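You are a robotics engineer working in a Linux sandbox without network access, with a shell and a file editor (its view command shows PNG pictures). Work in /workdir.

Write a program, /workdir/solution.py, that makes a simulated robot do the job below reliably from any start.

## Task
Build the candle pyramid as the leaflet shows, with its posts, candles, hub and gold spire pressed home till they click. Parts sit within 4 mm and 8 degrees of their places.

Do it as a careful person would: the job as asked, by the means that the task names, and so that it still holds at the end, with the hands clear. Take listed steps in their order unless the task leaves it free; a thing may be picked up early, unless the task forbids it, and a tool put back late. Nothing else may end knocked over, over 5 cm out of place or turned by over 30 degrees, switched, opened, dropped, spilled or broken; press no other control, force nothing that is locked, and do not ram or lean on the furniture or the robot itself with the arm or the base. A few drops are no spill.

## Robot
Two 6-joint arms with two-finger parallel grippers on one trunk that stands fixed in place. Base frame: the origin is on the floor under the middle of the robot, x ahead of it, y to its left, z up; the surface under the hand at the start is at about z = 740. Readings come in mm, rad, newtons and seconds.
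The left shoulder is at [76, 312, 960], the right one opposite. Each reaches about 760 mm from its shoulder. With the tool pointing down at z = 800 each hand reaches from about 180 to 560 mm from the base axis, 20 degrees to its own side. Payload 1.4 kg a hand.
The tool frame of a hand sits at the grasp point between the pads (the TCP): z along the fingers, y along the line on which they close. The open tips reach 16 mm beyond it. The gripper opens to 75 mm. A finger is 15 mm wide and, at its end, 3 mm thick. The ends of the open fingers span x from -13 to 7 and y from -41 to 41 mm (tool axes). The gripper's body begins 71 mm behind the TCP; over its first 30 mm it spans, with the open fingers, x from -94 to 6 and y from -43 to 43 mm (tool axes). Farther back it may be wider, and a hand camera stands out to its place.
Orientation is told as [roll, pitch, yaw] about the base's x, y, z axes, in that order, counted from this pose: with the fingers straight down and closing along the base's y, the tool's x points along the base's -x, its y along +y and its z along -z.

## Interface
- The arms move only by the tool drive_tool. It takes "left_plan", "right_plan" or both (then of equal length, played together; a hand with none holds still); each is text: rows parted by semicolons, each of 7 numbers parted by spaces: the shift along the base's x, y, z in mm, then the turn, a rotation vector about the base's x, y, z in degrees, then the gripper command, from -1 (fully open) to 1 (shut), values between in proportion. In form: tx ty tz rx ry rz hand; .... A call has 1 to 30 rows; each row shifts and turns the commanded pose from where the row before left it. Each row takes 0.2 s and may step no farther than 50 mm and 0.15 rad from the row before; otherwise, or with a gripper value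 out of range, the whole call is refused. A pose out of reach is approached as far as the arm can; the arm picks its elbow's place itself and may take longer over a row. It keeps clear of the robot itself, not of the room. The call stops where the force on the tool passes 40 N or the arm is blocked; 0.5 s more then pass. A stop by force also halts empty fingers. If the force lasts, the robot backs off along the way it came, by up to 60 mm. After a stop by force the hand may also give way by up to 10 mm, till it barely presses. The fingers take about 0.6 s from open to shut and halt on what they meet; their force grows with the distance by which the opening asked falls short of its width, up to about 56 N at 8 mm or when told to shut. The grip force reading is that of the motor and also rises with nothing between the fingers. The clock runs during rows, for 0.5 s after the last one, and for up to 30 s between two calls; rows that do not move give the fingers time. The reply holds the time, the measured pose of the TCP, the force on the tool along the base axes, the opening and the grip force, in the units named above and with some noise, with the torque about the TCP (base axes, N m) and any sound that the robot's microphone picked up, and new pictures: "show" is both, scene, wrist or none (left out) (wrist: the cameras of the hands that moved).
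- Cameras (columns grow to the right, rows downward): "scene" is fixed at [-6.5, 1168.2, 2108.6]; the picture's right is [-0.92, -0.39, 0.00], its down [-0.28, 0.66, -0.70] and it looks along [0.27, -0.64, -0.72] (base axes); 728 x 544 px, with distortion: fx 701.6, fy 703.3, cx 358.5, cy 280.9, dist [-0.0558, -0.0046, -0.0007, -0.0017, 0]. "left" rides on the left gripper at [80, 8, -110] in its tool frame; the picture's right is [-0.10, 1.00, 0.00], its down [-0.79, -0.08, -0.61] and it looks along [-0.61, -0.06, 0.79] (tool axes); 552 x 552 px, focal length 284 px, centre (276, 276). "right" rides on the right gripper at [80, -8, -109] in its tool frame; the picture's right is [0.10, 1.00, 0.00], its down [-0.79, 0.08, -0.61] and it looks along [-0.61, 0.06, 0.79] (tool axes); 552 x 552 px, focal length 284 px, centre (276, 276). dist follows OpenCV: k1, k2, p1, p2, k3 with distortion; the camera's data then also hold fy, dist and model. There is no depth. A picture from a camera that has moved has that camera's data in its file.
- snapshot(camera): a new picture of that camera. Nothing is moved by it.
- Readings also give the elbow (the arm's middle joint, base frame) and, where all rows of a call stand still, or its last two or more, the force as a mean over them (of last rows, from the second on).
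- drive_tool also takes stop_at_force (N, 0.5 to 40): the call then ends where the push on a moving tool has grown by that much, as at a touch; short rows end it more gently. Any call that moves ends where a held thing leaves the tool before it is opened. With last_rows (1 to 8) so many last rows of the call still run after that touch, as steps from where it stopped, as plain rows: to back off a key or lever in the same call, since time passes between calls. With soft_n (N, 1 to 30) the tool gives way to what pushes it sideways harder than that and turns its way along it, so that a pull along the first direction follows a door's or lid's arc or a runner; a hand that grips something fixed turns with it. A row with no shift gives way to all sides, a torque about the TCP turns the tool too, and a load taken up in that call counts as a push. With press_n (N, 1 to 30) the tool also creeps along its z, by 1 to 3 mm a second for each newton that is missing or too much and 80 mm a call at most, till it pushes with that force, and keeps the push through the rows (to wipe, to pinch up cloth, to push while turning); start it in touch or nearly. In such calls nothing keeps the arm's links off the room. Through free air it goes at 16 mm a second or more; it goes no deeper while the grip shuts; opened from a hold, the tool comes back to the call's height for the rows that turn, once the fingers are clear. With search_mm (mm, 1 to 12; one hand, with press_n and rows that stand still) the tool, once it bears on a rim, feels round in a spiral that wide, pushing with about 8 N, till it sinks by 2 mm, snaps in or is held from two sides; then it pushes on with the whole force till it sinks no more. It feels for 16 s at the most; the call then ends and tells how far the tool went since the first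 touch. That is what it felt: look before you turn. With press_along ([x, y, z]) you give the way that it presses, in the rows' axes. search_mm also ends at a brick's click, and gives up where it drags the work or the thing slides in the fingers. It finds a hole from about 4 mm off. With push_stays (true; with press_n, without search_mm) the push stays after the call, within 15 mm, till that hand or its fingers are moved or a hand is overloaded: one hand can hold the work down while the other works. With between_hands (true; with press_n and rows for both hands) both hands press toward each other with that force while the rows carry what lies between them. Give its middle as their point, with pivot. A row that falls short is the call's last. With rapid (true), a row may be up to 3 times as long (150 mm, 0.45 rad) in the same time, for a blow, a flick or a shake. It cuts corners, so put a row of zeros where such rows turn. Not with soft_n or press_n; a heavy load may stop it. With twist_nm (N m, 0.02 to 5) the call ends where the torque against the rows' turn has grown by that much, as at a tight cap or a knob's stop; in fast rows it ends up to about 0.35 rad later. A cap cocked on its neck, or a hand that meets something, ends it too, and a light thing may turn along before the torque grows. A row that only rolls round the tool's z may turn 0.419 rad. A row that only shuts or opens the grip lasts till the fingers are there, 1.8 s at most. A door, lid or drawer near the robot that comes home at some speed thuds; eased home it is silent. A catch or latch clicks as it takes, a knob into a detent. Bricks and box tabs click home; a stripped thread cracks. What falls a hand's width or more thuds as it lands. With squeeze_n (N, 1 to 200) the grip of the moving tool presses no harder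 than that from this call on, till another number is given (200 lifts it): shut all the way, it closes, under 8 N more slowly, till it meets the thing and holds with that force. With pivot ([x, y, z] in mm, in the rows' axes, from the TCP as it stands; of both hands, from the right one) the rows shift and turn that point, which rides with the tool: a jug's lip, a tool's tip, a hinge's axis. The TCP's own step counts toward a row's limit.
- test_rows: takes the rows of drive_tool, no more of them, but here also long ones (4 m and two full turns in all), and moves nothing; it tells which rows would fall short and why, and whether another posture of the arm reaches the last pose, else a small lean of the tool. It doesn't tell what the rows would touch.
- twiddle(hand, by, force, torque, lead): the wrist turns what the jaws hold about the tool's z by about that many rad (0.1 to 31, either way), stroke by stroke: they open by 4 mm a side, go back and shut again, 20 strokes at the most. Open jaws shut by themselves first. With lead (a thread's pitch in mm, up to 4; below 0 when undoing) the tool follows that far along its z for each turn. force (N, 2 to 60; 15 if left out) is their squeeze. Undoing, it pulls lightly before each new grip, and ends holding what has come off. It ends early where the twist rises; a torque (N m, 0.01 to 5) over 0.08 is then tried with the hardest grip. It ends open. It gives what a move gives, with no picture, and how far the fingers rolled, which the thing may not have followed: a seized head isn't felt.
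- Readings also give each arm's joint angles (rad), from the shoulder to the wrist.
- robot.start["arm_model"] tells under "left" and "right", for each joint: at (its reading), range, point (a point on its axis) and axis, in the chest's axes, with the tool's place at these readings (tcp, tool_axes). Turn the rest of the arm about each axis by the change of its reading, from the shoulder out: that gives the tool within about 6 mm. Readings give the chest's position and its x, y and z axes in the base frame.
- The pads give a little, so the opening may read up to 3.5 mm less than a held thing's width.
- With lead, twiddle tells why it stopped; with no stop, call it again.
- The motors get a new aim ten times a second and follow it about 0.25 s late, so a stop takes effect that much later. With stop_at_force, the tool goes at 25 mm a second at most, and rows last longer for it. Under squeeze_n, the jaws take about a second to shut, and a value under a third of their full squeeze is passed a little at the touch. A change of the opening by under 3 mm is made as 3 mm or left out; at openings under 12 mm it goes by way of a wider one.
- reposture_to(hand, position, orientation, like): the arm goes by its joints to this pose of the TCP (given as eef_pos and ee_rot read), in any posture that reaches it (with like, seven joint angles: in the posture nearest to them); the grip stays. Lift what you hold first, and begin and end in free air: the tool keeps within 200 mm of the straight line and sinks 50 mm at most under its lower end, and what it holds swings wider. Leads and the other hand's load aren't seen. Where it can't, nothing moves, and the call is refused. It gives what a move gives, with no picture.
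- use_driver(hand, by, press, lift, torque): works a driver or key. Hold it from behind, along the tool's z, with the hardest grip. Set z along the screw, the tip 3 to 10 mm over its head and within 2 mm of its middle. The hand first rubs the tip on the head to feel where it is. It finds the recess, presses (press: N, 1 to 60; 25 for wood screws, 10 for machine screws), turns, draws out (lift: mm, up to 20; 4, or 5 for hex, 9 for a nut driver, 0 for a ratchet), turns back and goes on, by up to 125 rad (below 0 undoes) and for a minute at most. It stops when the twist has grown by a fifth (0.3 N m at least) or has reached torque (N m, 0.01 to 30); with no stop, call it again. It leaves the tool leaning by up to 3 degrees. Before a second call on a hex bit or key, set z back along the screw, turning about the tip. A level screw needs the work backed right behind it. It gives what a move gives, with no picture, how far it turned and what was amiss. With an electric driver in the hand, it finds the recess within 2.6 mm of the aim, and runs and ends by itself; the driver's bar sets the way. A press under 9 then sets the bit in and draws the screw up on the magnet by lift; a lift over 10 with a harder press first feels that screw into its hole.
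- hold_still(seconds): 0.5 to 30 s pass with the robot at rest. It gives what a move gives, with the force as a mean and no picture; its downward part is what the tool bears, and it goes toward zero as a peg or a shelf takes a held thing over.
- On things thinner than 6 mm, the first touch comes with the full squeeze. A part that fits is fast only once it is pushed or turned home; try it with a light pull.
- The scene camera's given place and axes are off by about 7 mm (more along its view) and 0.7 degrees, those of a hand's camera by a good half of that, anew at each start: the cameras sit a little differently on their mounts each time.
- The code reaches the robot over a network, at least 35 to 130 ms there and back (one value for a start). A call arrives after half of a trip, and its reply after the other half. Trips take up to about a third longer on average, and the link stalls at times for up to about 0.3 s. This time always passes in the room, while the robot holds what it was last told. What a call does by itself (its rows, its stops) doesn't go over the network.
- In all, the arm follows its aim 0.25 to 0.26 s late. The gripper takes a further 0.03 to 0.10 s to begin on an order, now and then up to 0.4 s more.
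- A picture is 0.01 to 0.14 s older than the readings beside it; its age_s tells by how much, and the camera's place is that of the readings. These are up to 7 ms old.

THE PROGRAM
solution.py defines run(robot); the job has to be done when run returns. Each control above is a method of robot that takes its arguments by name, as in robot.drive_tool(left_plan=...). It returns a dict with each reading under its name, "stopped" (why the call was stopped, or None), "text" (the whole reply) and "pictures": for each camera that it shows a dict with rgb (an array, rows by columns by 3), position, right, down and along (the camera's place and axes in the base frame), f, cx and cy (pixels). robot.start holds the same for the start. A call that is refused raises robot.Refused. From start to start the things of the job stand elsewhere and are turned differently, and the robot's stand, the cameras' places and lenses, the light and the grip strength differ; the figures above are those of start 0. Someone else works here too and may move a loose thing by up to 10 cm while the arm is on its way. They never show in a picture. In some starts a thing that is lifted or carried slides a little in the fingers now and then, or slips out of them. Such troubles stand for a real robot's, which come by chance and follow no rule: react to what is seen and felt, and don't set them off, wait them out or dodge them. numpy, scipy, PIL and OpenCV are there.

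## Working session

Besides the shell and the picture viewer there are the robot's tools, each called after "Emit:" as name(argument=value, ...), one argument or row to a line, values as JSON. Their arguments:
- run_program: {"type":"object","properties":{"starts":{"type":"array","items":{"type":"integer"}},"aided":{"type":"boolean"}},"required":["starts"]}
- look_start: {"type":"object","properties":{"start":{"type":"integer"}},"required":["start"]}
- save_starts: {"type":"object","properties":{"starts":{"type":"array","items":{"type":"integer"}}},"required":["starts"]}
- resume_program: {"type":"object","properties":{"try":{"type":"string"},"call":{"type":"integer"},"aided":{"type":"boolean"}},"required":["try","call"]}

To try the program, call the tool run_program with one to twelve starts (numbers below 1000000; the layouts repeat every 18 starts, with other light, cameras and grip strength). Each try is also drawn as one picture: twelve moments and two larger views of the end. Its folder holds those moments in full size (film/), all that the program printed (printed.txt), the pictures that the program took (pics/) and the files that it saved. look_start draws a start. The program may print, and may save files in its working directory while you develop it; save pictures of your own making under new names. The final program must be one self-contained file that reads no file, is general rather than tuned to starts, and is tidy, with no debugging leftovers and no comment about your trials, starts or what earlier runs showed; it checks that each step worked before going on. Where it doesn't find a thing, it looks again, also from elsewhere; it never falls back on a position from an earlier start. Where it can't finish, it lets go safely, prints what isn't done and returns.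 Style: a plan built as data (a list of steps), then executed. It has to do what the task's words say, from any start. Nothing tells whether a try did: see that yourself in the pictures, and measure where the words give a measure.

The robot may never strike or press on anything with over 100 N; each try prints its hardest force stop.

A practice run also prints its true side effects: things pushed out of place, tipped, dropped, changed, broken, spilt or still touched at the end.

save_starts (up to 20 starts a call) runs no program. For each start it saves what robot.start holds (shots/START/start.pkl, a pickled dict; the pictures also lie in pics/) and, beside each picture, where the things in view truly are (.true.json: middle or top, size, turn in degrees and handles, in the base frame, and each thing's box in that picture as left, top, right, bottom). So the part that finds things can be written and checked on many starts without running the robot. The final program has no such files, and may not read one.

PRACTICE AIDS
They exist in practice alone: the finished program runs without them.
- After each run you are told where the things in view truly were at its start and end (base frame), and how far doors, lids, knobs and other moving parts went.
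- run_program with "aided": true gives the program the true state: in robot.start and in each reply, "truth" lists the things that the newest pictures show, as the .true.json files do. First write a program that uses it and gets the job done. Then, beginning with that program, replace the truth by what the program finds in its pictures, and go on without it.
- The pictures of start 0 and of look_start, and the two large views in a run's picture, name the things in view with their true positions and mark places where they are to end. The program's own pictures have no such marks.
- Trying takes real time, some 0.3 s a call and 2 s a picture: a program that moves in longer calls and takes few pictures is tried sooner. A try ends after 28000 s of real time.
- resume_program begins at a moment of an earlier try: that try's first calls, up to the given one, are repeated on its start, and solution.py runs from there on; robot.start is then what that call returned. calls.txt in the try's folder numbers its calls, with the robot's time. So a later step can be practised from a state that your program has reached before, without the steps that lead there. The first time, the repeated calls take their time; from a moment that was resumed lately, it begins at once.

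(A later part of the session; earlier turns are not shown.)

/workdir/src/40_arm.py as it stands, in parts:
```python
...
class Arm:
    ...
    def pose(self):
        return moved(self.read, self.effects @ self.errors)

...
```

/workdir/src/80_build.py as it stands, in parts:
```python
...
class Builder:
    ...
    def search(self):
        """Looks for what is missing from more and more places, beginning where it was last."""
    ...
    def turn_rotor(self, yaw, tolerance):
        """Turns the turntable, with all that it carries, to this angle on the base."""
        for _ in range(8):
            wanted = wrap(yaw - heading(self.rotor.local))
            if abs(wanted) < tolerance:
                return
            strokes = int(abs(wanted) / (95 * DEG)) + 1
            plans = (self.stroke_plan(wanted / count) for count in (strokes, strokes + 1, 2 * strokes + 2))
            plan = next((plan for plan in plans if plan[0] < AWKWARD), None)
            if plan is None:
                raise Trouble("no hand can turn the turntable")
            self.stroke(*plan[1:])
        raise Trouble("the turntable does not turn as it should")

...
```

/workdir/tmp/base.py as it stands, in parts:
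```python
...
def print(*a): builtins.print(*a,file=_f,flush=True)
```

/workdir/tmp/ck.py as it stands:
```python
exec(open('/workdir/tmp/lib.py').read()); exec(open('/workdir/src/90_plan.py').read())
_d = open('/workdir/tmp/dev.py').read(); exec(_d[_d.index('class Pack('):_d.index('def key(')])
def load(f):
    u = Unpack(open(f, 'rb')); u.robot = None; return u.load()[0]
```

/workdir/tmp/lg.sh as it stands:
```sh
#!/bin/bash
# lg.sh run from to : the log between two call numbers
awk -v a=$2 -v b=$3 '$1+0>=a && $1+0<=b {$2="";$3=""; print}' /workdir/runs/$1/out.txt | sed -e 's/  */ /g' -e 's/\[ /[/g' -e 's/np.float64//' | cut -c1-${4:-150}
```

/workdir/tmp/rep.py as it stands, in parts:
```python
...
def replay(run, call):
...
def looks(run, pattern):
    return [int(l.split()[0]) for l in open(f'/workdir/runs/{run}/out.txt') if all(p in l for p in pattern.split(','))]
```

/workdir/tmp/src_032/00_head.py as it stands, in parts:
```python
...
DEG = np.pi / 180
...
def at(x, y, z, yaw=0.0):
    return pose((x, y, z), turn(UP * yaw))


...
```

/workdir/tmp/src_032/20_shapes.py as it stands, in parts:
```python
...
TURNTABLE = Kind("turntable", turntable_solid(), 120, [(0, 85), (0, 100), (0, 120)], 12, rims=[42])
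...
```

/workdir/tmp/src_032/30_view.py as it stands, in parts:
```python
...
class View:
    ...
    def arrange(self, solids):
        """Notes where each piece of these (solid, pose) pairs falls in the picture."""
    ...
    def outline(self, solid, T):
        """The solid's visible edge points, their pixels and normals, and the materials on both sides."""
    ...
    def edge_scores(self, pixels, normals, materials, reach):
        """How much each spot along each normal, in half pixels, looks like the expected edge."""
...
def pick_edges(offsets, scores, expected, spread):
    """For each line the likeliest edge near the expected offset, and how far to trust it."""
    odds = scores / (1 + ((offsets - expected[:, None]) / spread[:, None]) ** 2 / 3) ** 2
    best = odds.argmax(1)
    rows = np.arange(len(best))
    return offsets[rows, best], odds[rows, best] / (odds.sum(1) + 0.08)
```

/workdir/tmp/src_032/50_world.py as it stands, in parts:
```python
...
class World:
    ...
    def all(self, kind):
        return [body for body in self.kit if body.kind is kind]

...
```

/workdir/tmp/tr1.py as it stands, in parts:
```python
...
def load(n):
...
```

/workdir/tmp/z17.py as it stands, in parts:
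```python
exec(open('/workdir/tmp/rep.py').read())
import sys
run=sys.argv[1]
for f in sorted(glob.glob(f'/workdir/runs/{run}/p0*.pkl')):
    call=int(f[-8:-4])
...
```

```bash
cd /workdir; cat > tmp/z18.py <<'E'
exec(open('/workdir/tmp/rep.py').read())
import sys,re
def trusts(w,v,body):
    w.arrange(v); _, pixels, normals, materials = v.outline(body.solid, body.pose())
    if not len(pixels): return np.zeros(0)
    offsets, scores = v.edge_scores(pixels, normals, materials, 4)
    return pick_edges(offsets, scores, np.zeros(len(pixels)), np.full(len(pixels), 1.5))[1]
res={}
for run in sys.argv[1:]:
    txt=open(f'/workdir/runs/{run}/out.txt').read().split('\n')
    end=[int(l.split()[0]) for l in txt if 'let_go' in l and 'turntable' in l][0]
    for f in sorted(glob.glob(f'/workdir/runs/{run}/p0*.pkl')):
        call=int(f[-8:-4])
        if call>end: break
        b,w,arm,v=replay(run,call); t=w.all(TURNTABLE)[0]
        if not t.found: continue
        loc=t.local; r=[]
        for s in range(-60,60,5):
            t.local=loc@at(0,0,0,s*DEG); x=trusts(w,v,t); r.append((x.sum(),len(x)))
        res[run,call]=np.array(r)
pickle.dump(res,open('/workdir/tmp/z18_%s.pkl'%sys.argv[1],'wb'))
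E
(python tmp/z18.py 033_start400 033_start401 033_start402 033_start403 033_start404 033_start405 &
python tmp/z18.py 033_start406 033_start407 033_start408 033_start409 033_start410 033_start411; wait)
cat > tmp/z19.py <<'E'
import pickle,glob,numpy as np
res={}
for f in glob.glob('/workdir/tmp/z18_*.pkl'): res.update(pickle.load(open(f,'rb')))
last=None
for (run,call),r in sorted(res.items()):
    if r[:,1].min()<30: continue
    if run!=last: print('\n'+run); last=run
    mean=r[:,0]/r[:,1]; s=r[:,0]-0.3*r[:,1]
    sp=np.arange(-60,60,5); near=abs(sp)<=5; far=abs(sp)>=15
    print('%d:n%d m%+.0f s%+.1f@%d'%(call,r[12,1],1000*(mean[near].max()-mean[far].max()),s[near].max()-s[far].max(),sp[s.argmax()]),end=' | ')
E
python tmp/z19.py
```

```text
033_start400
12:n115 m+21 s+3.4@5 | 15:n145 m+32 s+3.7@0 | 17:n124 m+23 s+3.4@5 | 19:n140 m+23 s+4.0@0 | 21:n185 m+54 s+14.9@0 | 24:n180 m+5 s+14.3@0 | 26:n229 m+78 s+20.3@0 | 30:n187 m+107 s+22.8@0 | 32:n183 m+96 s+20.2@0 | 34:n181 m+87 s+17.1@0 | 41:n171 m+3 s+12.3@0 | 44:n36 m-8 s-0.8@25 | 50:n45 m-3 s+1.0@0 | 52:n152 m+98 s+15.0@0 | 54:n125 m+80 s+7.8@0 | 
033_start401
10:n69 m+1 s-2.4@-20 | 12:n114 m-1 s-1.1@55 | 15:n61 m+29 s+2.8@5 | 17:n112 m+18 s+1.4@0 | 19:n113 m+11 s-0.2@10 | 21:n191 m+9 s+5.5@0 | 24:n135 m-16 s+3.0@0 | 26:n230 m+52 s+13.7@0 | 32:n198 m+73 s+17.2@0 | 34:n193 m+54 s+13.2@0 | 36:n196 m+69 s+17.1@0 | 43:n134 m-14 s+0.9@0 | 46:n189 m+13 s+1.5@0 | 48:n193 m+13 s+3.1@-5 | 53:n193 m+12 s+3.8@0 | 55:n164 m+51 s+8.4@0 | 57:n126 m+41 s+4.8@-5 | 
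033_start402
12:n82 m+9 s+1.5@-5 | 15:n109 m+40 s+5.9@0 | 17:n117 m+24 s+1.9@0 | 19:n146 m+23 s+3.3@0 | 21:n186 m+56 s+13.6@0 | 24:n175 m-13 s+10.2@0 | 26:n225 m+62 s+16.6@0 | 30:n189 m+73 s+16.0@0 | 32:n182 m+77 s+14.2@0 | 34:n183 m+78 s+14.8@0 | 36:n179 m+82 s+14.2@0 | 44:n173 m-8 s+9.5@0 | 47:n176 m+29 s+3.9@-5 | 49:n178 m+19 s+4.0@0 | 53:n183 m+26 s+4.3@0 | 55:n157 m+68 s+11.2@0 | 57:n127 m+51 s+5.9@0 | 59:n125 m+60 s+6.8@0 | 
033_start403
12:n125 m-5 s+0.0@0 | 15:n125 m-60 s-7.1@-40 | 17:n105 m-72 s-6.7@-40 | 19:n131 m-45 s-5.9@-40 | 21:n180 m-61 s-12.6@-45 | 24:n142 m-33 s-12.6@-40 | 26:n215 m-68 s-17.8@-40 | 30:n186 m-97 s-20.5@-40 | 32:n185 m-83 s-18.6@-40 | 34:n185 m-93 s-16.2@-40 | 42:n143 m-16 s-9.8@-40 | 45:n109 m-28 s-2.9@-45 | 47:n78 m-21 s-0.8@-30 | 54:n65 m-11 s-0.4@30 | 56:n155 m-87 s-12.7@-40 | 58:n124 m-88 s-11.8@-40 | 
033_start404
10:n76 m-1 s-0.5@55 | 12:n116 m+4 s-0.7@-25 | 15:n81 m+23 s+2.2@0 | 17:n96 m+24 s+0.2@0 | 19:n114 m+11 s+0.9@5 | 21:n163 m+21 s+4.8@0 | 24:n117 m+13 s+1.7@5 | 26:n211 m+38 s+8.1@0 | 31:n181 m+64 s+12.0@0 | 33:n173 m+64 s+11.0@0 | 35:n175 m+57 s+10.0@0 | 37:n172 m+55 s+10.0@0 | 39:n176 m+41 s+7.0@0 | 46:n121 m+7 s+2.3@0 | 49:n76 m+9 s+3.5@0 | 51:n41 m+15 s+1.4@0 | 55:n66 m-5 s+1.7@0 | 57:n153 m+56 s+8.7@0 | 59:n124 m+29 s+4.3@0 | 61:n122 m+30 s+3.5@0 | 
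033_start405
10:n65 m-14 s+0.4@5 | 12:n111 m-14 s-3.3@-35 | 15:n60 m+26 s+2.2@0 | 17:n98 m+16 s+1.9@0 | 19:n114 m+8 s+1.0@5 | 21:n185 m+43 s+9.4@0 | 24:n103 m-1 s-0.7@35 | 26:n229 m+46 s+11.6@0 | 31:n184 m+76 s+14.7@0 | 33:n185 m+57 s+11.7@0 | 35:n184 m+77 s+15.3@0 | 42:n93 m-2 s+0.1@10 | 45:n180 m+26 s+4.3@0 | 47:n190 m+13 s+5.0@0 | 51:n188 m+23 s+6.6@0 | 53:n166 m+52 s+10.8@0 | 55:n132 m+46 s+7.2@0 | 
033_start406
10:n99 m-15 s-1.0@-20 | 12:n117 m+12 s-1.0@55 | 15:n77 m+49 s+2.5@5 | 17:n113 m+28 s+4.0@0 | 19:n131 m+23 s+2.4@0 | 21:n189 m+43 s+10.4@0 | 23:n130 m+48 s+7.3@0 | 26:n87 m-11 s-3.0@55 | 29:n115 m+8 s+2.1@5 | 32:n123 m-18 s-3.3@-20 | 35:n136 m+38 s+7.2@0 | 38:n86 m-25 s-0.8@-10 | 41:n178 m+28 s+7.9@-5 | 44:n52 m+10 s-0.2@40 | 47:n111 m-6 s-1.2@20 | 54:n117 m-6 s-0.8@-45 | 56:n224 m+49 s+12.3@0 | 60:n185 m+66 s+13.6@0 | 62:n187 m+63 s+12.7@0 | 64:n192 m+71 s+17.3@0 | 66:n193 m+58 s+15.0@0 | 74:n116 m-5 s-0.3@30 | 77:n34 m+31 s+0.8@0 | 87:n139 m+74 s+11.1@0 | 89:n107 m+54 s+4.3@0 | 91:n112 m+50 s+4.3@0 | 93:n111 m+60 s+5.1@0 | 
033_start407
12:n61 m-13 s-0.8@-55 | 15:n167 m+34 s+9.4@0 | 17:n149 m+28 s+5.3@0 | 19:n161 m+37 s+6.8@-5 | 21:n165 m+69 s+11.6@0 | 24:n177 m-3 s+8.2@0 | 26:n234 m+70 s+19.1@0 | 30:n189 m+86 s+21.2@0 | 32:n188 m+91 s+20.5@0 | 34:n192 m+87 s+21.7@0 | 36:n190 m+86 s+21.9@0 | 43:n173 m+5 s+10.2@0 | 46:n125 m+3 s+1.9@5 | 48:n89 m-2 s+0.6@10 | 54:n79 m-4 s-0.2@-35 | 56:n160 m+97 s+14.5@0 | 58:n126 m+63 s+6.9@0 | 60:n122 m+76 s+7.9@0 | 
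033_start408
12:n99 m-11 s+0.5@5 | 15:n151 m+41 s+4.6@-5 | 17:n138 m+33 s+5.4@0 | 19:n142 m+34 s+3.9@0 | 21:n180 m+52 s+11.5@0 | 24:n136 m-9 s+4.8@0 | 26:n226 m+74 s+21.5@0 | 30:n187 m+88 s+19.5@0 | 32:n181 m+99 s+19.0@0 | 34:n176 m+77 s+14.1@0 | 36:n177 m+84 s+14.8@0 | 44:n131 m-8 s+2.9@0 | 47:n104 m-4 s-1.6@20 | 49:n205 m+72 s+10.3@0 | 56:n107 m+2 s+1.1@5 | 70:n155 m+105 s+17.9@0 | 72:n125 m+95 s+11.6@0 | 74:n125 m+84 s+12.2@0 | 78:n126 m+78 s+10.4@0 | 80:n123 m+81 s+11.6@0 | 
033_start409
12:n109 m-5 s-1.2@10 | 15:n133 m+18 s+2.4@5 | 17:n121 m+23 s+2.9@0 | 19:n121 m+16 s+1.1@0 | 21:n180 m+46 s+12.4@0 | 24:n109 m-1 s-1.2@50 | 26:n217 m+75 s+17.0@0 | 31:n175 m+97 s+19.5@0 | 33:n176 m+96 s+19.7@0 | 35:n178 m+101 s+21.7@0 | 43:n104 m-5 s-0.8@-30 | 46:n162 m+34 s+4.4@0 | 48:n146 m+39 s+9.0@0 | 52:n169 m+47 s+10.9@0 | 54:n162 m+84 s+13.7@0 | 56:n126 m+72 s+8.3@0 | 58:n130 m+68 s+9.6@0 | 
033_start410
12:n88 m+42 s+3.2@0 | 15:n170 m+25 s+5.7@0 | 17:n151 m+27 s+4.2@0 | 19:n150 m+35 s+5.3@0 | 21:n174 m+40 s+9.0@0 | 24:n179 m-18 s+4.9@0 | 26:n222 m+57 s+13.0@0 | 30:n184 m+63 s+9.6@0 | 32:n182 m+49 s+9.2@0 | 34:n184 m+60 s+12.4@0 | 36:n184 m+62 s+11.1@0 | 44:n173 m-24 s+5.0@0 | 47:n95 m+15 s+1.6@5 | 49:n64 m+17 s+0.5@0 | 53:n107 m+25 s+4.2@0 | 55:n156 m+54 s+10.5@0 | 57:n128 m+50 s+6.3@0 | 
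033_start411
10:n56 m-30 s-0.4@-55 | 12:n119 m-5 s-1.1@-50 | 15:n134 m-25 s-4.5@20 | 17:n75 m-44 s-3.3@15 | 19:n119 m-28 s-1.7@20 | 21:n159 m-58 s-8.2@20 | 24:n88 m-3 s-0.1@35 | 26:n225 m-71 s-17.2@15 | 31:n179 m-86 s-13.8@20 | 33:n180 m-91 s-14.6@20 | 35:n179 m-71 s-12.3@20 | 43:n91 m+3 s-1.3@-35 | 46:n43 m-11 s-1.9@20 | 52:n60 m-21 s-0.9@25 | 54:n150 m-58 s-9.1@20 | 56:n126 m-43 s-7.3@15 | 58:n125 m-39 s-6.3@15 | 62:n124 m+65 s+8.5@0 | 64:n121 m+62 s+7.5@0 | 66:n127 m+51 s+7.1@0 | 
```

```bash
cd /workdir; tmp/lg.sh 033_start400 128 195 170
```

```text
128 travel left <493.1 -35.6 961.0 p44 h-68> [-0.04 -2.79 3.84] q3 1.16
129 look left turnta 0.87/106 base 0.82/74
130 line <493.5 -35.9 878.0 p44 h-68> err [0.56 -1.29 1.04] F [0.4 -0.8 0.4]
131 look left turnta 0.68/185 base 0.77/147
132 line <493.6 -36.1 864.0 p44 h-68> err [-0.51 -0.18 -1.39] F [-1. 1.5 0.5]
133 grip 0.00 gap 10.8 F [-0.35 -0.03 0.91]
134 line <488.5 -42.7 861.3 p44 h-8> err [-1.98 1.33 0.36] F [-2.83 2.88 0.7 ]
135 relax F [0.8 0.6 -1.3]
136 grip 18.30 gap 17.9 F [0.07 -0.06 -0.22]
137 line <487.0 -40.7 961.0 p43 h-8> err [1.19 0.24 -1.61] F [-0.2 0.9 -1. ]
138 best_spin 0
138 look left turnta 0.80/119 base 0.81/109
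138 stroke_plan (0.67 left <6.4 -3.7 101.0 p44 h150> turntable turntable 1.05)
138 stroke left <6.4 -3.7 101.0 p44 h150> turntable turntable 1.05
138 reach left turntable <6.4 -3.7 101.0 p44 h150> 26.00
139 travel left <493.5 -35.3 961.0 p44 h-69> [-1.35 -1.51 -0.48] q3 1.17
140 look left turnta 0.85/108 base 0.87/59
141 line <493.7 -35.6 878.0 p44 h-69> err [0.97 -0.4 1.09] F [0. 0. 0.6]
142 look left turnta 0.64/172 base 0.77/115
143 line <493.7 -35.8 864.0 p43 h-69> err [1.56 0.24 -1.01] F [0. 0.6 0.1]
144 grip 0.00 gap 10.8 F [0.22 -0.4 0.96]
145 line <489.4 -41.0 863.0 p43 h-8> err [-1.86 -0.52 0.57] F [-2.41 2.72 0.06]
146 relax F [-1.1 1.5 -1.1]
147 grip 18.30 gap 17.9 F [0.34 -0.06 -0.02]
148 line <487.8 -40.9 961.0 p43 h-9> err [1.47 -0.28 -1.38] F [0. 0.1 -1.7]
149 best_spin 0
149 look left turnta 0.80/110 base 0.82/95
149 pick left fir <-7.3 -1.3 32.5 p44 h10>
149 reach left fir <-7.3 -1.3 32.5 p44 h10> 37.00
150 travel left <412.7 315.8 830.0 p43 h10> [0.65 -1.83 0.85] q3 2.52
151 look left fir 0.45/64
152 line <413.2 315.9 786.5 p43 h10> err [0.14 -0.28 -0.64] F [-0.5 0.1 0.9]
153 confirm fir None 1 False
153 confirm fir None 1 False
153 mend fir ((0.24890035918257924), 69) <420.5 317.3 740.0 p0 h0>
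153 TROUBLE the fir does not show where it should
153 look left fir 0.25/69
153 recover fir
154 relax F [0.2 -0.4 -1. ]
155 line <413.8 315.6 836.8 p43 h10> err [0.76 0.57 -1.23] F [0.3 -0.6 -2. ]
156 travel left <336.3 305.0 937.1 p17 h2> [0.57 -0.27 -0.52] q3 2.06
157 look left base 0.79/104
157 search
157 fit fit the fir
157 misfit 344.10 aside -30.65 high 0.2 deg, clicks 0 popped 0
157 aim fit the fir
157 turn_rotor -2.82 0.19
157 pick left fir <-7.3 1.3 32.5 p44 h-10>
157 reach left fir <-7.3 1.3 32.5 p44 h-10> 37.00
158 travel left <412.2 318.7 830.0 p43 h-9> [1.19 0.77 -0.04] q3 2.50
159 confirm fir None 1 False
159 confirm fir None 2 False
159 mend fir ((0.18337519655768306), 63) <419.6 317.6 740.0 p0 h0>
159 TROUBLE the fir does not show where it should
159 look left fir 0.18/63 base 0.72/68
159 recover fir
160 relax F [-1.1 -0.4 -1. ]
161 line <413.5 318.9 882.1 p43 h-8> err [1.01 0.53 -1.14] F [1.3 -0.2 -0.7]
162 travel left <335.4 305.2 937.1 p17 h2> [-0.26 -0.25 -0.91] q3 2.06
163 look left base 0.79/102
163 search
163 fit fit the fir
163 misfit 344.28 aside -30.65 high 0.2 deg, clicks 0 popped 0
163 aim fit the fir
163 turn_rotor -2.81 0.19
163 pick left fir <-6.4 3.7 32.5 p44 h-30>
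163 reach left fir <-6.4 3.7 32.5 p44 h-30> 37.00
164 travel left <413.0 321.2 830.0 p43 h-29> [0.93 -1.43 -0.47] q3 2.41
165 confirm fir None 1 False
165 confirm fir None 1 False
165 mend fir ((0.10266934916929214), 65) <419.6 317.5 740.0 p0 h0>
165 TROUBLE the fir does not show where it should
165 look left fir 0.10/65 base 0.75/100
165 recover fir
166 relax F [-0.1 -0.3 0.3]
167 line <414.1 319.7 881.0 p43 h-29> err [0.1 0.5 -1.98] F [-0.5 -1.2 -0.8]
168 travel left <335.3 305.0 937.1 p17 h2> [1.28 0.46 -0.93] q3 2.06
169 look left base 0.81/102
169 search
169 fit fit the fir
169 misfit 344.20 aside -30.63 high 0.1 deg, clicks 0 popped 0
169 aim fit the fir
169 turn_rotor -2.82 0.19
169 pick left fir <-5.7 -4.8 32.5 p44 h40>
169 reach left fir <-5.7 -4.8 32.5 p44 h40> 34.00
170 travel left <413.9 312.6 830.0 p43 h40> [1.53 -0.38 0.63] q3 2.35
171 confirm fir None 1 False
171 confirm fir None 1 False
171 mend fir ((0.11634177491296765), 58) <419.2 317.6 740.0 p0 h0>
171 TROUBLE the fir does not show where it should
171 look left fir 0.12/58
171 recover fir
172 relax F [-0.9 0.7 0.2]
173 line <416.7 312.8 883.0 p43 h40> err [-1.47 0.11 -1.15] F [-0.5 -0.1 -1.1]
174 travel left <334.9 305.2 937.2 p17 h2> [-1.27 -1. -0.59] q3 2.07
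175 look left base 0.82/110
175 search
175 fit fit the fir
175 misfit 344.28 aside -30.64 high 0.2 deg, clicks 0 popped 0
175 aim fit the fir
175 turn_rotor -2.82 0.19
175 pick left fir <-4.8 5.7 32.5 p44 h-50>
175 reach left fir <-4.8 5.7 32.5 p44 h-50> 34.00
176 travel left <414.4 323.2 830.0 p43 h-49> [1.06 0.15 1.76] q3 2.23
177 confirm fir None 1 False
177 confirm fir None 0 False
177 mend fir ((0.10220217767695608), 61) <419.3 317.5 740.0 p0 h0>
177 TROUBLE the fir does not show where it should
177 look left fir 0.10/61 base 0.82/78
177 recover fir
178 relax F [-0.1 0.6 0. ]
179 line <415.1 323.5 883.2 p43 h-48> err [-0.01 -0.44 -1.22] F [1.1 -0.2 -0.6]
180 travel left <335.0 305.0 937.2 p17 h2> [0.38 0.8 -1.15] q3 2.06
181 look left base 0.80/107
181 search
181 fit fit the fir
181 misfit 344.37 aside -30.62 high 0.2 deg, clicks 0 popped 0
181 aim fit the fir
181 turn_rotor -2.82 0.19
181 pick left fir <-6.4 -3.7 32.5 p44 h29>
181 reach left fir <-6.4 -3.7 32.5 p44 h29> 37.00
182 travel left <413.0 313.7 830.0 p43 h30> [0.77 0.08 1.15] q3 2.43
183 confirm fir None 1 False
183 confirm fir None 1 False
183 mend fir ((0.15892523270723144), 67) <419.3 317.5 740.0 p0 h0>
183 TROUBLE the fir does not show where it should
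183 look left fir 0.16/67
183 recover fir
184 relax F [-0.2 0.3 0.8]
185 line <414.2 314.2 882.5 p43 h30> err [-0.41 0.34 -1.02] F [-0.2 0.5 0.5]
186 travel left <335.0 305.1 937.2 p17 h2> [-0.3 -0.35 -1.02] q3 2.07
187 look left base 0.80/102
187 search
187 fit fit the fir
187 misfit 344.35 aside -30.63 high 0.2 deg, clicks 0 popped 0
187 aim fit the fir
187 turn_rotor -2.82 0.19
187 pick left fir <-1.3 -7.3 32.5 p44 h80>
187 reach left fir <-1.3 -7.3 32.5 p44 h80> 31.00
188 travel left <418.4 310.2 830.0 p44 h80> [2.53 1.22 1.95] q3 1.87
189 confirm fir None 1 False
189 confirm fir None 0 False
189 mend fir ((0.07682119231796981), 63) <418.8 317.8 740.0 p0 h0>
189 TROUBLE the fir does not show where it should
189 look left fir 0.08/63
189 recover fir
190 relax F [0.7 0.9 -0.5]
191 line <424.6 313.2 884.2 p43 h81> err [-0.45 -0.41 -0.79] F [-0.5 0.5 -1.3]
192 travel left <334.6 305.4 937.2 p17 h2> [-1.78 -0.7 -0.71] q3 2.07
193 look left base 0.79/103
193 search
193 fit fit the fir
193 misfit 344.58 aside -30.64 high 0.3 deg, clicks 0 popped 0
193 aim fit the fir
193 turn_rotor -2.81 0.19
193 pick left fir <-2.5 7.0 32.5 p44 h-69>
193 reach left fir <-2.5 7.0 32.5 p44 h-69> 37.00
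194 travel left <416.1 325.0 830.0 p43 h-69> [2.81 1.58 2.82] q3 1.97
195 confirm fir None 1 False
195 confirm fir None 1 False
195 mend fir ((0.11717149928484018), 70) <418.7 318.0 740.0 p0 h0>
195 TROUBLE the fir does not show where it should
195 look left fir 0.12/70 base 0.76/82
195 GAVE UP
```

```bash
cd /workdir; tmp/lg.sh 033_start400 62 100 170 | grep -v -E "relax|line "; python - <<'E'
import cv2,numpy as np
ims=[cv2.imread(f'/workdir/runs/033_start400/v{n:04d}.jpg') for n in (151,153,157,159)]
ims=[cv2.resize(i,None,fx=.7,fy=.7) for i in ims]
cv2.imwrite('/workdir/tmp/o.jpg',np.vstack([np.hstack(ims[:2]),np.hstack(ims[2:])]))
E
```

```text
62 CHECKPOINT before step 4 call 62 real 229 s
62 === STEP 4 fit the fir
62 fit fit the fir
62 misfit 257.91 aside -30.73 high 0.3 deg, clicks 0 popped 0
62 aim fit the fir
62 turn_rotor 1.38 0.19
62 stroke_plan (0.60 left <-6.4 3.7 101.0 p44 h-30> turntable turntable 1.05)
62 stroke left <-6.4 3.7 101.0 p44 h-30> turntable turntable 1.05
62 reach left turntable <-6.4 3.7 101.0 p44 h-30> 26.00
63 travel left <493.4 -37.3 961.0 p44 h-69> [-1.29 -2.42 3.08] q3 1.17
64 look left turnta 0.87/117 base 0.84/73
66 look left turnta 0.66/189 base 0.78/157
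68 grip 0.00 gap 10.8 F [-0.28 -0.36 1.01]
71 grip 18.30 gap 17.9 F [-0.8 0.67 -0.34]
73 best_spin 0
73 look left turnta 0.83/130 base 0.83/104
73 stroke_plan (0.69 left <0.0 7.4 101.0 p44 h-90> turntable turntable 1.06)
73 stroke left <0.0 7.4 101.0 p44 h-90> turntable turntable 1.06
73 reach left turntable <0.0 7.4 101.0 p44 h-90> 26.00
74 travel left <493.9 -36.9 961.0 p44 h-69> [0.53 -0.43 -0.84] q3 1.16
75 look left turnta 0.85/132 base 0.83/70
77 look left turnta 0.67/202 base 0.75/149
79 grip 0.00 gap 10.6 F [0.13 0.11 0.93]
82 grip 18.10 gap 17.7 F [0.29 -0.07 -0.09]
84 best_spin 0
84 look left turnta 0.82/130 base 0.81/107
84 pick left fir <-7.3 -1.3 32.5 p44 h10>
84 reach left fir <-7.3 -1.3 32.5 p44 h10> 37.00
85 travel left <382.4 312.9 830.0 p43 h10> [1.6 0.11 0.05] q3 2.64
86 look left fir 0.82/66
88 look left fir 0.79/67
90 grip 0.00 gap 0.0 F [0.02 -0.01 1.39]
90 TROUBLE the fingers missed the fir
90 recover fir
92 grip 30 gap 30.0 F [-0.78 0.04 -0.37]
94 travel left <304.6 302.5 937.4 p17 h2> [-0.28 0.96 -0.22] q3 2.17
95 look left base 0.83/114
95 search
96 travel left <290.3 228.2 946.3 p10 h3> [1.44 1.5 1.11] q3 2.03
97 look left base 0.81/174
97 confirm fir turntable 2 False
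97 confirm fir None 1 True <422.0 315.6 740.0 p0 h0> ((0.5787464664452667), 28)
97 fit fit the fir
97 misfit 209.46 aside -30.67 high 0.1 deg, clicks 0 popped 0
97 aim fit the fir
97 turn_rotor 1.38 0.19
97 pick left fir <-7.3 -1.3 32.5 p44 h10>
97 reach left fir <-7.3 -1.3 32.5 p44 h10> 37.00
98 travel left <414.7 314.2 830.0 p43 h10> [-0.41 -1.68 -0.01] q3 2.51
99 confirm fir None 1 False
99 mend fir ((0.4286008533180377), 63) <422.1 316.1 740.0 p0 h0>
99 look left fir 0.43/63
```

View /workdir/tmp/o.jpg

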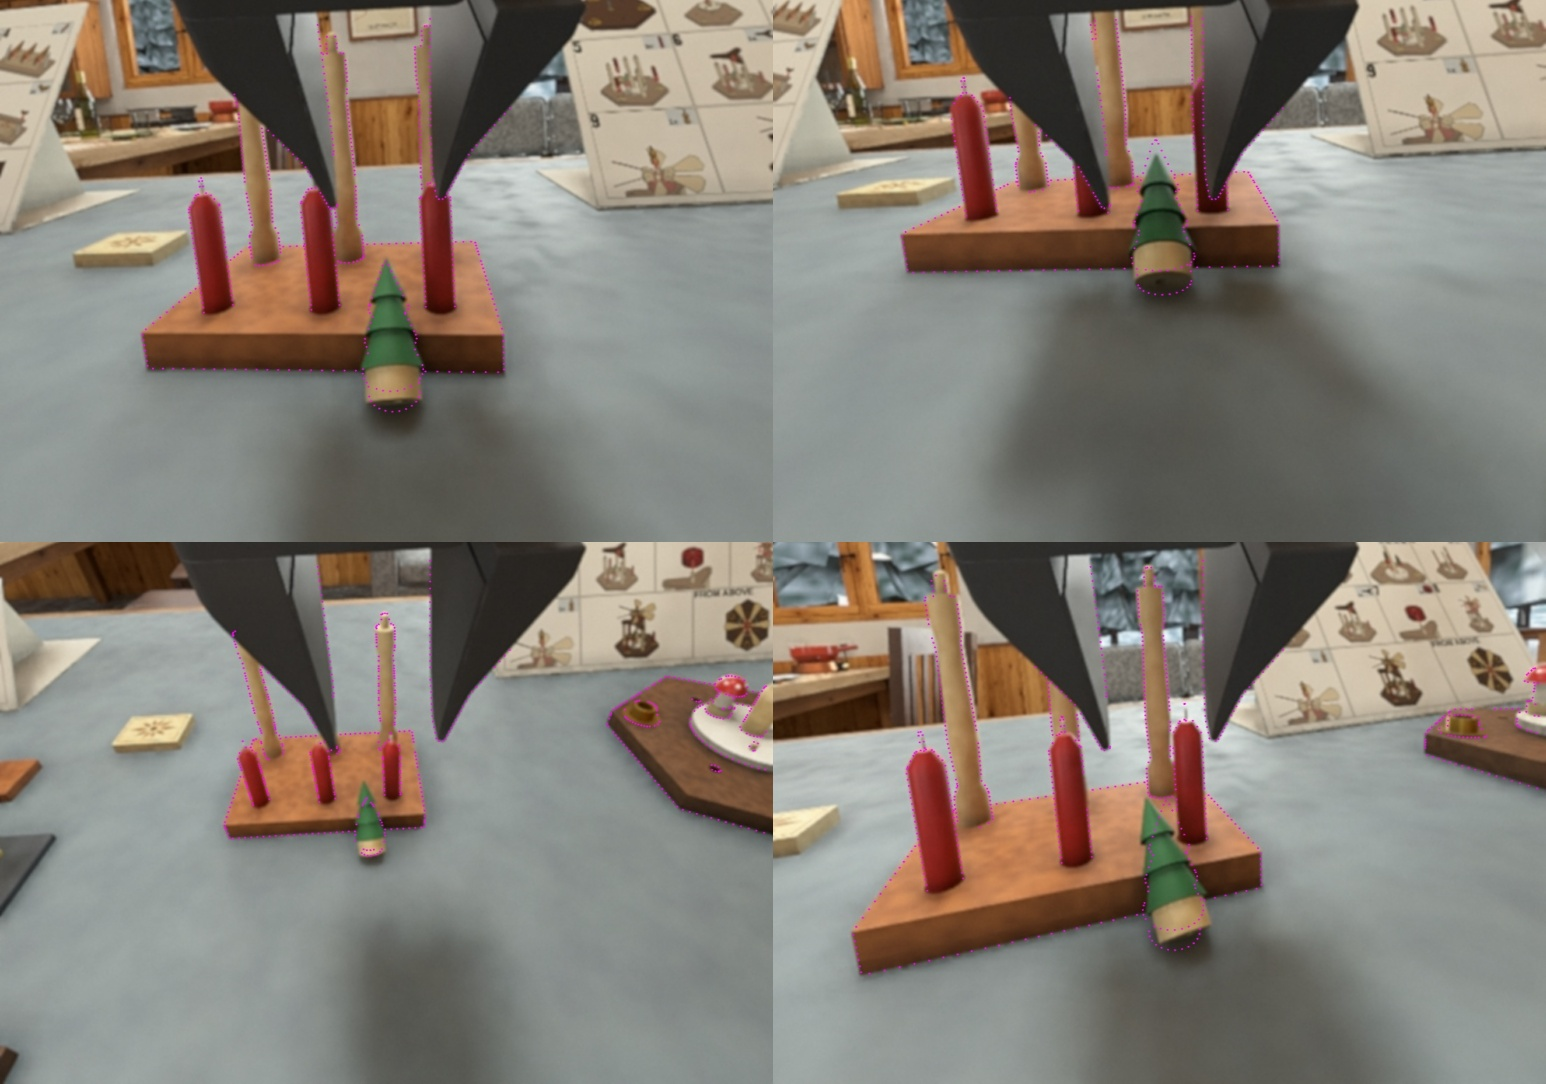

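```bash
cd /workdir; tmp/lg.sh 033_start400 85 128 170; sed -n 86,93p runs/033_start400/calls.txt | cut -c1-400; python - <<'E'
import cv2,numpy as np
ims=[cv2.imread(f'/workdir/runs/033_start400/v{n:04d}.jpg') for n in (86,88,95,99)]
ims=[cv2.resize(i,None,fx=.7,fy=.7) for i in ims]
cv2.imwrite('/workdir/tmp/o.jpg',np.vstack([np.hstack(ims[:2]),np.hstack(ims[2:])]))
E
```

```text
85 travel left <382.4 312.9 830.0 p43 h10> [1.6 0.11 0.05] q3 2.64
86 look left fir 0.82/66
87 line <381.9 313.3 786.5 p43 h10> err [-1.37 0.72 -0.98] F [-0.6 -0.2 0.9]
88 look left fir 0.79/67
89 line <381.8 313.2 772.5 p43 h10> err [-1.27 -0.18 -0.48] F [0.4 0.1 0.9]
90 grip 0.00 gap 0.0 F [0.02 -0.01 1.39]
90 TROUBLE the fingers missed the fir
90 recover fir
91 relax F [-0.3 0.7 -1. ]
92 grip 30 gap 30.0 F [-0.78 0.04 -0.37]
93 line <384.8 312.7 824.7 p45 h10> err [1.23 0.57 -0.2 ] F [-0.2 0.2 -0.7]
94 travel left <304.6 302.5 937.4 p17 h2> [-0.28 0.96 -0.22] q3 2.17
95 look left base 0.83/114
95 search
96 travel left <290.3 228.2 946.3 p10 h3> [1.44 1.5 1.11] q3 2.03
97 look left base 0.81/174
97 confirm fir turntable 2 False
97 confirm fir None 1 True <422.0 315.6 740.0 p0 h0> ((0.5787464664452667), 28)
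97 fit fit the fir
97 misfit 209.46 aside -30.67 high 0.1 deg, clicks 0 popped 0
97 aim fit the fir
97 turn_rotor 1.38 0.19
97 pick left fir <-7.3 -1.3 32.5 p44 h10>
97 reach left fir <-7.3 -1.3 32.5 p44 h10> 37.00
98 travel left <414.7 314.2 830.0 p43 h10> [-0.41 -1.68 -0.01] q3 2.51
99 confirm fir None 1 False
99 mend fir ((0.4286008533180377), 63) <422.1 316.1 740.0 p0 h0>
99 look left fir 0.43/63
100 line <414.7 314.7 786.5 p43 h10> err [-1.08 0.95 -0.34] F [-0.4 -0.4 1.1]
101 confirm fir None 1 False
101 confirm fir None 1 False
101 mend fir ((0.2639985563666616), 64) <422.0 316.1 740.0 p0 h0>
101 TROUBLE the fir does not show where it should
101 look left fir 0.26/64
101 recover fir
102 relax F [0.5 0.2 -0.2]
103 line <414.1 315.9 837.3 p43 h10> err [0.55 -0.02 -0.89] F [0.2 -0.7 -0.4]
104 travel left <337.4 303.9 937.4 p17 h2> [-0.94 0.75 -1.19] q3 2.06
105 look left base 0.80/108
105 search
105 fit fit the fir
105 misfit 209.54 aside -30.68 high 0.1 deg, clicks 0 popped 0
105 aim fit the fir
105 turn_rotor 1.38 0.19
105 pick left fir <-4.8 5.7 32.5 p44 h-50>
105 reach left fir <-4.8 5.7 32.5 p44 h-50> 37.00
106 travel left <300.6 108.3 830.0 p43 h-49> [2.09 2.68 -0.39] q3 2.70
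107 look left fir 0.87/66 base 0.71/126
108 line <299.9 108.5 786.5 p43 h-49> err [-0.77 -0.66 0.45] F [0.2 -0.5 1.2]
109 look left fir 0.78/68 base 0.70/77
110 line <299.7 108.6 772.5 p43 h-49> err [-0.7 -0.15 -0.44] F [-0.5 0.4 2.4]
111 grip 0.00 gap 19.9 F [-0.09 0.53 0.84]
112 line <298.7 108.3 801.1 p43 h-49> err [1.4 -1.74 0.98] F [-0.6 -0.3 -1.3]
113 look left fir 0.65/62 base 0.73/72 hand [16.51 -0.24 28.52]
113 seating
114 travel left <466.4 -17.2 833.5 p44 h-44> [-0.03 -1.96 3.73] q3 1.78
115 look left fir 0.70/50 turnta 0.79/133 base 0.74/213 OFF [1.97 -0.15 34.28] tilt 0.3 hand [16.43 -0.27 28.44]
115 enter 7 -1.00 11
117 look left fir 0.79/58 turnta 0.81/97 base 0.74/220 OFF [-2.08 -0.75 8.76] tilt 0.6 hand [16.55 -0.29 28.5 ]
119 look left fir 0.81/55 turnta 0.77/101 base 0.73/220 OFF [-2.07 -0.25 8.55] tilt 0.3 hand [16.56 -0.31 28.57]
120 line <464.1 -16.2 803.9 p45 h-44> err [0.64 -0.84 0.54] F [0.6 -0.3 0.9] OFF [-0.94 -0.5 2.07] tilt 0.1
120 sink -1.00
121 line <464.8 -17.0 801.4 p45 h-44> err [0.26 -0.71 0.47] F [1.5 -0.5 1.9] OFF [-0.22 -0.91 -0.51] tilt 0.1
121 bottom_out
122 push 3 F [0.9 -0.2 2.8] gap 19.9 OFF [-0.91 -0.5 -1.78] tilt 0.1
122 let_go left turntable
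123 relax F [-0.6 0.4 0.1] OFF [-0.1 -0.12 0.05] tilt 0.2
124 grip 27.40 gap 27.0 F [-0.23 0.36 -0.39]
125 line <465.6 -17.3 860.6 p45 h-44> err [0.83 -0.4 -0.45] F [-0.4 -0.2 -0.8]
126 best_spin 0
126 look left fir 0.84/61 base 0.76/206
126 misfit 0.37 aside -0.45 high 1.6 deg, clicks 0 popped 0
127 CHECKPOINT before step 5 call 127 real 530 s
127 === STEP 5 fit the fir
127 fit fit the fir
127 misfit 364.00 aside -30.58 high 0.3 deg, clicks 0 popped 0
127 aim fit the fir
127 turn_rotor 3.48 0.19
127 stroke_plan (0.59 left <6.4 3.7 101.0 p44 h-149> turntable turntable 1.05)
127 stroke left <6.4 3.7 101.0 p44 h-149> turntable turntable 1.05
127 reach left turntable <6.4 3.7 101.0 p44 h-149> 26.00
128 travel left <493.1 -35.6 961.0 p44 h-68> [-0.04 -2.79 3.84] q3 1.16
86 168.7 s snapshot
87 171.1 s drive_tool
88 171.2 s snapshot
89 172.8 s drive_tool
90 173.9 s drive_tool
91 174.9 s drive_tool
92 175.9 s drive_tool
93 178.6 s drive_tool
```

View /workdir/tmp/o.jpg

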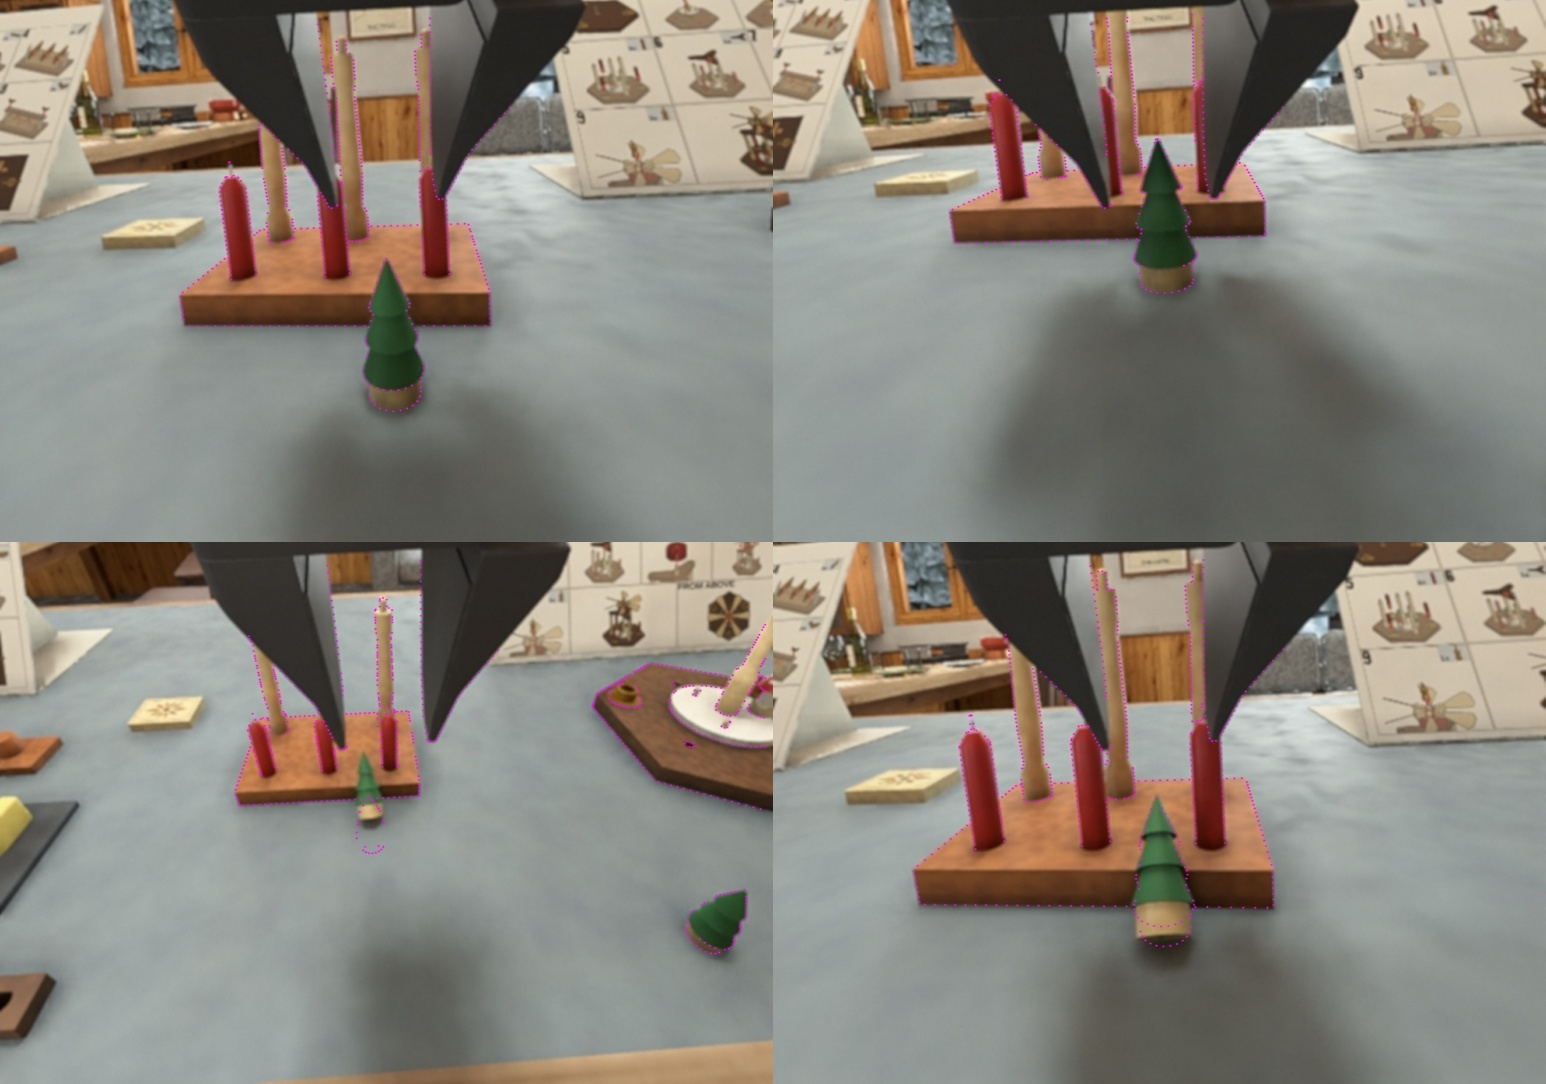

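```bash
cd /workdir; grep -H "TROUBLE" runs/02[0-9]*/out.txt runs/03*/out.txt | sed 's/.*TROUBLE//' | sort | uniq -c | sort -rn; grep -H -E "missed|slipped" runs/*/out.txt | cut -c1-120 | tail -30;  for k in fir toadstool; do echo $k; for r in runs/03*; do awk -v k=$k '/ pick /{on=($6==k); p=$10} on&&/ line /{e=$0; sub(/.*err/,"",e); sub(/F.*/,"",e)} on&&/grip 0.00/{g=$8} on&&/hand \[/{h=$0; sub(/.*hand/,"",h); print g, h, p; on=0}' $r/out.txt; done | sort -n | awk '{printf "%s | ", $0} END{print ""}'; done
```

```text
     61  the left arm stopped short
     22  no hand can bring the vane to its seat
     15  the right arm finds no clear way
     12  the right arm did not get there
     12  forced drop
     11  the vane does not show where it should
     11  no hand can bring the crown plate to its seat
     10  the right arm stopped short
      9  the fir does not show where it should
      8  the turntable does not show where it should
      7  the vane is not home
      7  the left arm finds no clear way
      5  the vane lay badly in the fingers
      5  the hub does not show where it should
      4 S: raise Abort
      4  the turntable has been moved
      4  the fingers do not get round the fir
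      4  no hand can bring the fir to its seat
      4  no hand can bring the candle to its seat
      3  the vane does not go into its seat
      3  the crown plate does not show where it should
      3  the candle does not show where it should
      2  the hub has been moved
      2  the fingers do not get round the post
      2  the crown plate has been moved
      1  the toadstool has been moved
      1  the spire is not home
      1  the right arm does not reach
      1  the hub is not home
      1  the fingers missed the fir
      1  the fingers do not get round the turntable
      1  the fingers do not get round the crown plate
      1  the candle has been moved
runs/017_start5/out.txt:330  568 1301     TROUBLE the fingers missed the crown plate
runs/033_start400/out.txt: 90  173  395    TROUBLE the fingers missed the fir
fir
F  [ 6.41 -0.2  20.41] p44 | F  [ 6.82 -0.12 19.65] p44 | F  [ 7.1  -0.3  20.94] p44 | F  [ 7.11  0.25 20.17] p44 | F  [ 7.44  0.03 20.53] p44 | F  [ 7.6  -0.11 19.62] p44 | F  [ 7.86  0.14 19.73] p44 | F  [ 7.88 -0.03 20.63] p44 | F  [ 8.03  0.14 20.41] p44 | F  [ 8.04  0.07 20.43] p44 | F  [ 8.3   0.13 20.45] p44 | F  [ 8.47 -0.11 20.09] p44 | F  [ 8.51 -0.04 19.6 ] p44 | F  [ 8.52  0.14 21.48] p44 | F  [ 8.64  0.07 19.12] p44 | F  [ 8.66 -0.25 19.81] p44 | F  [ 8.82  0.01 20.5 ] p44 | F  [ 8.86 -0.04 20.39] p44 | F  [ 9.43  0.08 20.58] p44 | F  [ 9.84  0.01 20.12] p44 | F  [ 9.95 -0.19 19.96] p44 | F  [-20.21   0.05  24.03] p59 | F  [10.97  0.01 18.6 ] p44 | F  [15.16 -0.13 28.76] p44 | F  [15.2  -0.11 28.94] p44 | F  [15.21 -0.   28.  ] p44 | F  [15.35 -0.12 28.96] p44 | F  [15.41  0.13 28.74] p44 | F  [15.59  0.22 28.58] p44 | F  [15.59 -0.07 29.03] p44 | F  [15.62  0.28 29.53] p44 | F  [15.62 -0.15 28.95] p44 | F  [15.63  0.18 29.62] p44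 | F  [15.71 -0.44 28.39] p44 | F  [15.73 -0.08 28.78] p44 | F  [15.74  0.21 28.83] p44 | F  [15.77  0.11 27.7 ] p44 | F  [15.8  -0.52 28.58] p44 | F  [15.87 -0.15 29.22] p44 | F  [15.94 -0.31 26.92] p44 | F  [16.01  0.1  28.95] p44 | F  [16.02  0.61 28.64] p44 | F  [16.04 -0.25 28.7 ] p44 | F  [16.06  0.11 29.25] p44 | F  [16.17 -0.07 28.37] p44 | F  [16.22 -0.23 29.12] p44 | F  [16.22 -0.52 27.78] p44 | F  [16.41  0.04 28.25] p44 | F  [16.5  -0.04 29.28] p44 | F  [16.51 -0.24 28.52] p44 | F  [16.54  0.28 29.88] p44 | F  [16.7   0.04 28.8 ] p44 | F  [16.75 -0.31 27.44] p44 | F  [16.76  0.2  29.56] p44 | F  [16.76  0.81 28.44] p44 | F  [16.76 -0.12 27.44] p44 | F  [16.77  0.36 28.05] p44 | F  [16.78  0.16 27.89] p44 | F  [16.79 -0.03 28.43] p44 | F  [16.87 -0.51 28.13] p44 | F  [17.05 -0.15 28.78] p44 | F  [17.11 -0.32 29.23] p44 | F  [17.12  0.05 28.02] p44 | F  [17.21 -0.08 28.63] p44 | F  [17.22 -0.05 28.17] p44 | F  [17.26 -0.34 29.08] p44 | F  [17.27  0.4  28.02] p44 | F  [17.27 -0.   28.19] p44 | F  [17.41 -0.05 28.06] p44 | F  [17.62 -0.04 28.97] p44 | F  [17.86 -0.26 28.63] p44 | F  [17.92  0.24 28.67] p44 | F  [18.67  0.23 28.2 ] p44 | F  [19.16  0.03 27.98] p44 | F  [26.4  -1.15 22.85] p56 | 
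toadstool
F  [15.78  0.25 29.87] p44 | F  [16.04 -0.09 29.59] p44 | F  [16.19 -0.02 29.49] p44 | F  [16.22  0.29 30.23] p44 | F  [16.24  0.27 29.38] p44 | F  [16.4  -0.01 28.62] p44 | F  [16.46  3.   28.07] p44 | F  [16.46 -0.16 29.69] p44 | F  [16.54  0.26 28.71] p44 | F  [16.68  0.28 29.3 ] p44 | F  [16.69  0.17 28.6 ] p44 | F  [16.72  0.31 29.22] p44 | F  [16.81 -0.42 29.  ] p44 | F  [16.84  0.88 29.19] p44 | F  [16.87 -0.07 30.35] p44 | F  [16.92  0.08 29.64] p44 | F  [16.94  0.24 29.64] p44 | F  [16.98 -0.08 29.08] p44 | F  [17.01  0.12 29.46] p44 | F  [17.04  0.28 29.73] p44 | F  [17.13 -0.51 30.18] p44 | F  [17.17  0.18 29.84] p44 | F  [17.19  0.44 28.82] p44 | F  [17.21  0.03 29.1 ] p44 | F  [17.33  0.66 30.18] p44 | F  [17.44  0.23 28.68] p44 | F  [17.46  0.28 29.14] p44 | F  [17.58  0.16 29.44] p44 | F  [17.58  0.55 28.88] p44 | F  [17.66 -0.62 29.5 ] p44 | F  [17.78  0.73 29.17] p44 | F  [18.09  0.19 28.24] p44 | F  [18.1   0.14 30.63] p44 | F  [18.1   0.8  30.06] p44 | F  [18.81 -1.   29.27] p44 | F  [18.84 -0.19 29.94] p44 | 
```

```bash
cd /workdir; cat > tmp/z20.py <<'E'
import glob,re,numpy as np
rows=[]
for f in sorted(glob.glob('runs/0[23]*/out.txt')):
    on=False
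    for l in open(f):
        if re.search(r' pick \w+ ',l): on=' fir ' in l; p=re.search(r' p(\d+)',l); p=int(p.group(1)) if p else 0; gap=None
        if on and ' line ' in l and gap is None: err=l.split('err')[1].split(']')[0]
        if on and 'grip 0.00' in l: gap=float(l.split('gap')[1].split()[0])
        if on and 'hand [' in l and gap:
            x,y,z=map(float,l.split('hand [')[1].split(']')[0].split()); a=np.radians(p); dx,dz=x-6.5,z-16
            rows.append((round(np.sin(a)*dx+np.cos(a)*dz,1),round(-np.cos(a)*dx+np.sin(a)*dz,1),gap,p,f[5:17])); on=False
for r in sorted(rows): print('%.1f/%.1f/%.1f'%r[:3],end='  ')
E
python tmp/z20.py
```

```text
-18.8/20.6/19.9  2.8/0.2/21.8  2.8/1.1/21.9  2.8/1.1/21.9  2.8/2.3/22.1  3.0/2.7/21.9  3.1/3.1/21.8  3.2/1.9/22.0  3.2/2.7/21.8  3.3/1.4/21.6  3.4/1.4/22.1  3.4/1.7/21.8  3.4/2.5/22.0  3.5/1.9/21.6  3.6/1.6/21.6  3.7/0.6/21.8  3.7/2.4/21.8  3.9/1.5/21.8  3.9/2.5/21.6  4.0/1.1/22.0  4.0/3.0/22.0  4.1/0.2/21.8  4.1/1.9/22.0  4.2/-0.1/21.8  4.2/1.1/21.6  4.2/2.0/22.0  4.3/0.3/21.8  4.3/1.4/21.6  4.3/2.0/22.1  4.3/2.2/21.9  4.4/2.5/21.8  4.5/0.1/21.8  4.5/1.2/21.8  4.5/1.8/21.6  4.8/1.4/22.0  4.8/1.5/21.8  5.0/-1.4/21.7  5.0/-0.7/22.1  5.1/0.2/21.6  5.2/0.3/21.7  5.3/0.5/21.8  5.3/1.1/22.0  5.3/2.4/22.0  5.9/0.6/22.0  14.4/0.8/20.8  14.7/2.1/19.7  14.9/1.5/20.1  15.2/1.2/19.8  15.2/2.6/19.4  15.3/0.6/20.3  15.3/2.0/19.9  15.4/0.6/20.1  15.4/2.2/19.9  15.4/2.4/20.3  15.4/2.7/20.5  15.5/2.0/19.6  15.5/2.6/19.2  15.6/1.6/20.0  15.6/2.2/19.4  15.6/2.3/20.2  15.7/0.9/20.1  15.7/1.4/19.4  15.7/1.9/19.6  15.7/2.4/19.4  15.7/2.5/19.4  15.8/1.0/19.5  15.8/2.0/19.2  15.9/1.0/19.4  15.9/2.2/19.7  16.0/0.7/20.2  16.0/1.5/19.9  16.0/2.4/19.3  16.1/0.6/19.9  16.1/1.2/19.7  16.1/1.3/19.1  16.1/2.8/19.2  16.1/2.9/19.2  16.2/0.7/19.9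  16.2/2.1/19.4  16.2/2.3/19.2  16.3/0.5/19.8  16.3/0.7/19.8  16.3/1.6/19.9  16.5/1.1/19.5  16.5/1.3/19.6  16.5/2.0/19.6  16.9/1.3/19.6  16.9/1.6/19.4  16.9/2.0/19.2  17.0/0.6/19.4  17.0/0.6/19.6  17.0/2.4/18.4  17.1/1.0/19.0  17.2/-0.3/19.6  17.4/-0.8/19.2  20.3/-5.4/19.0  
```

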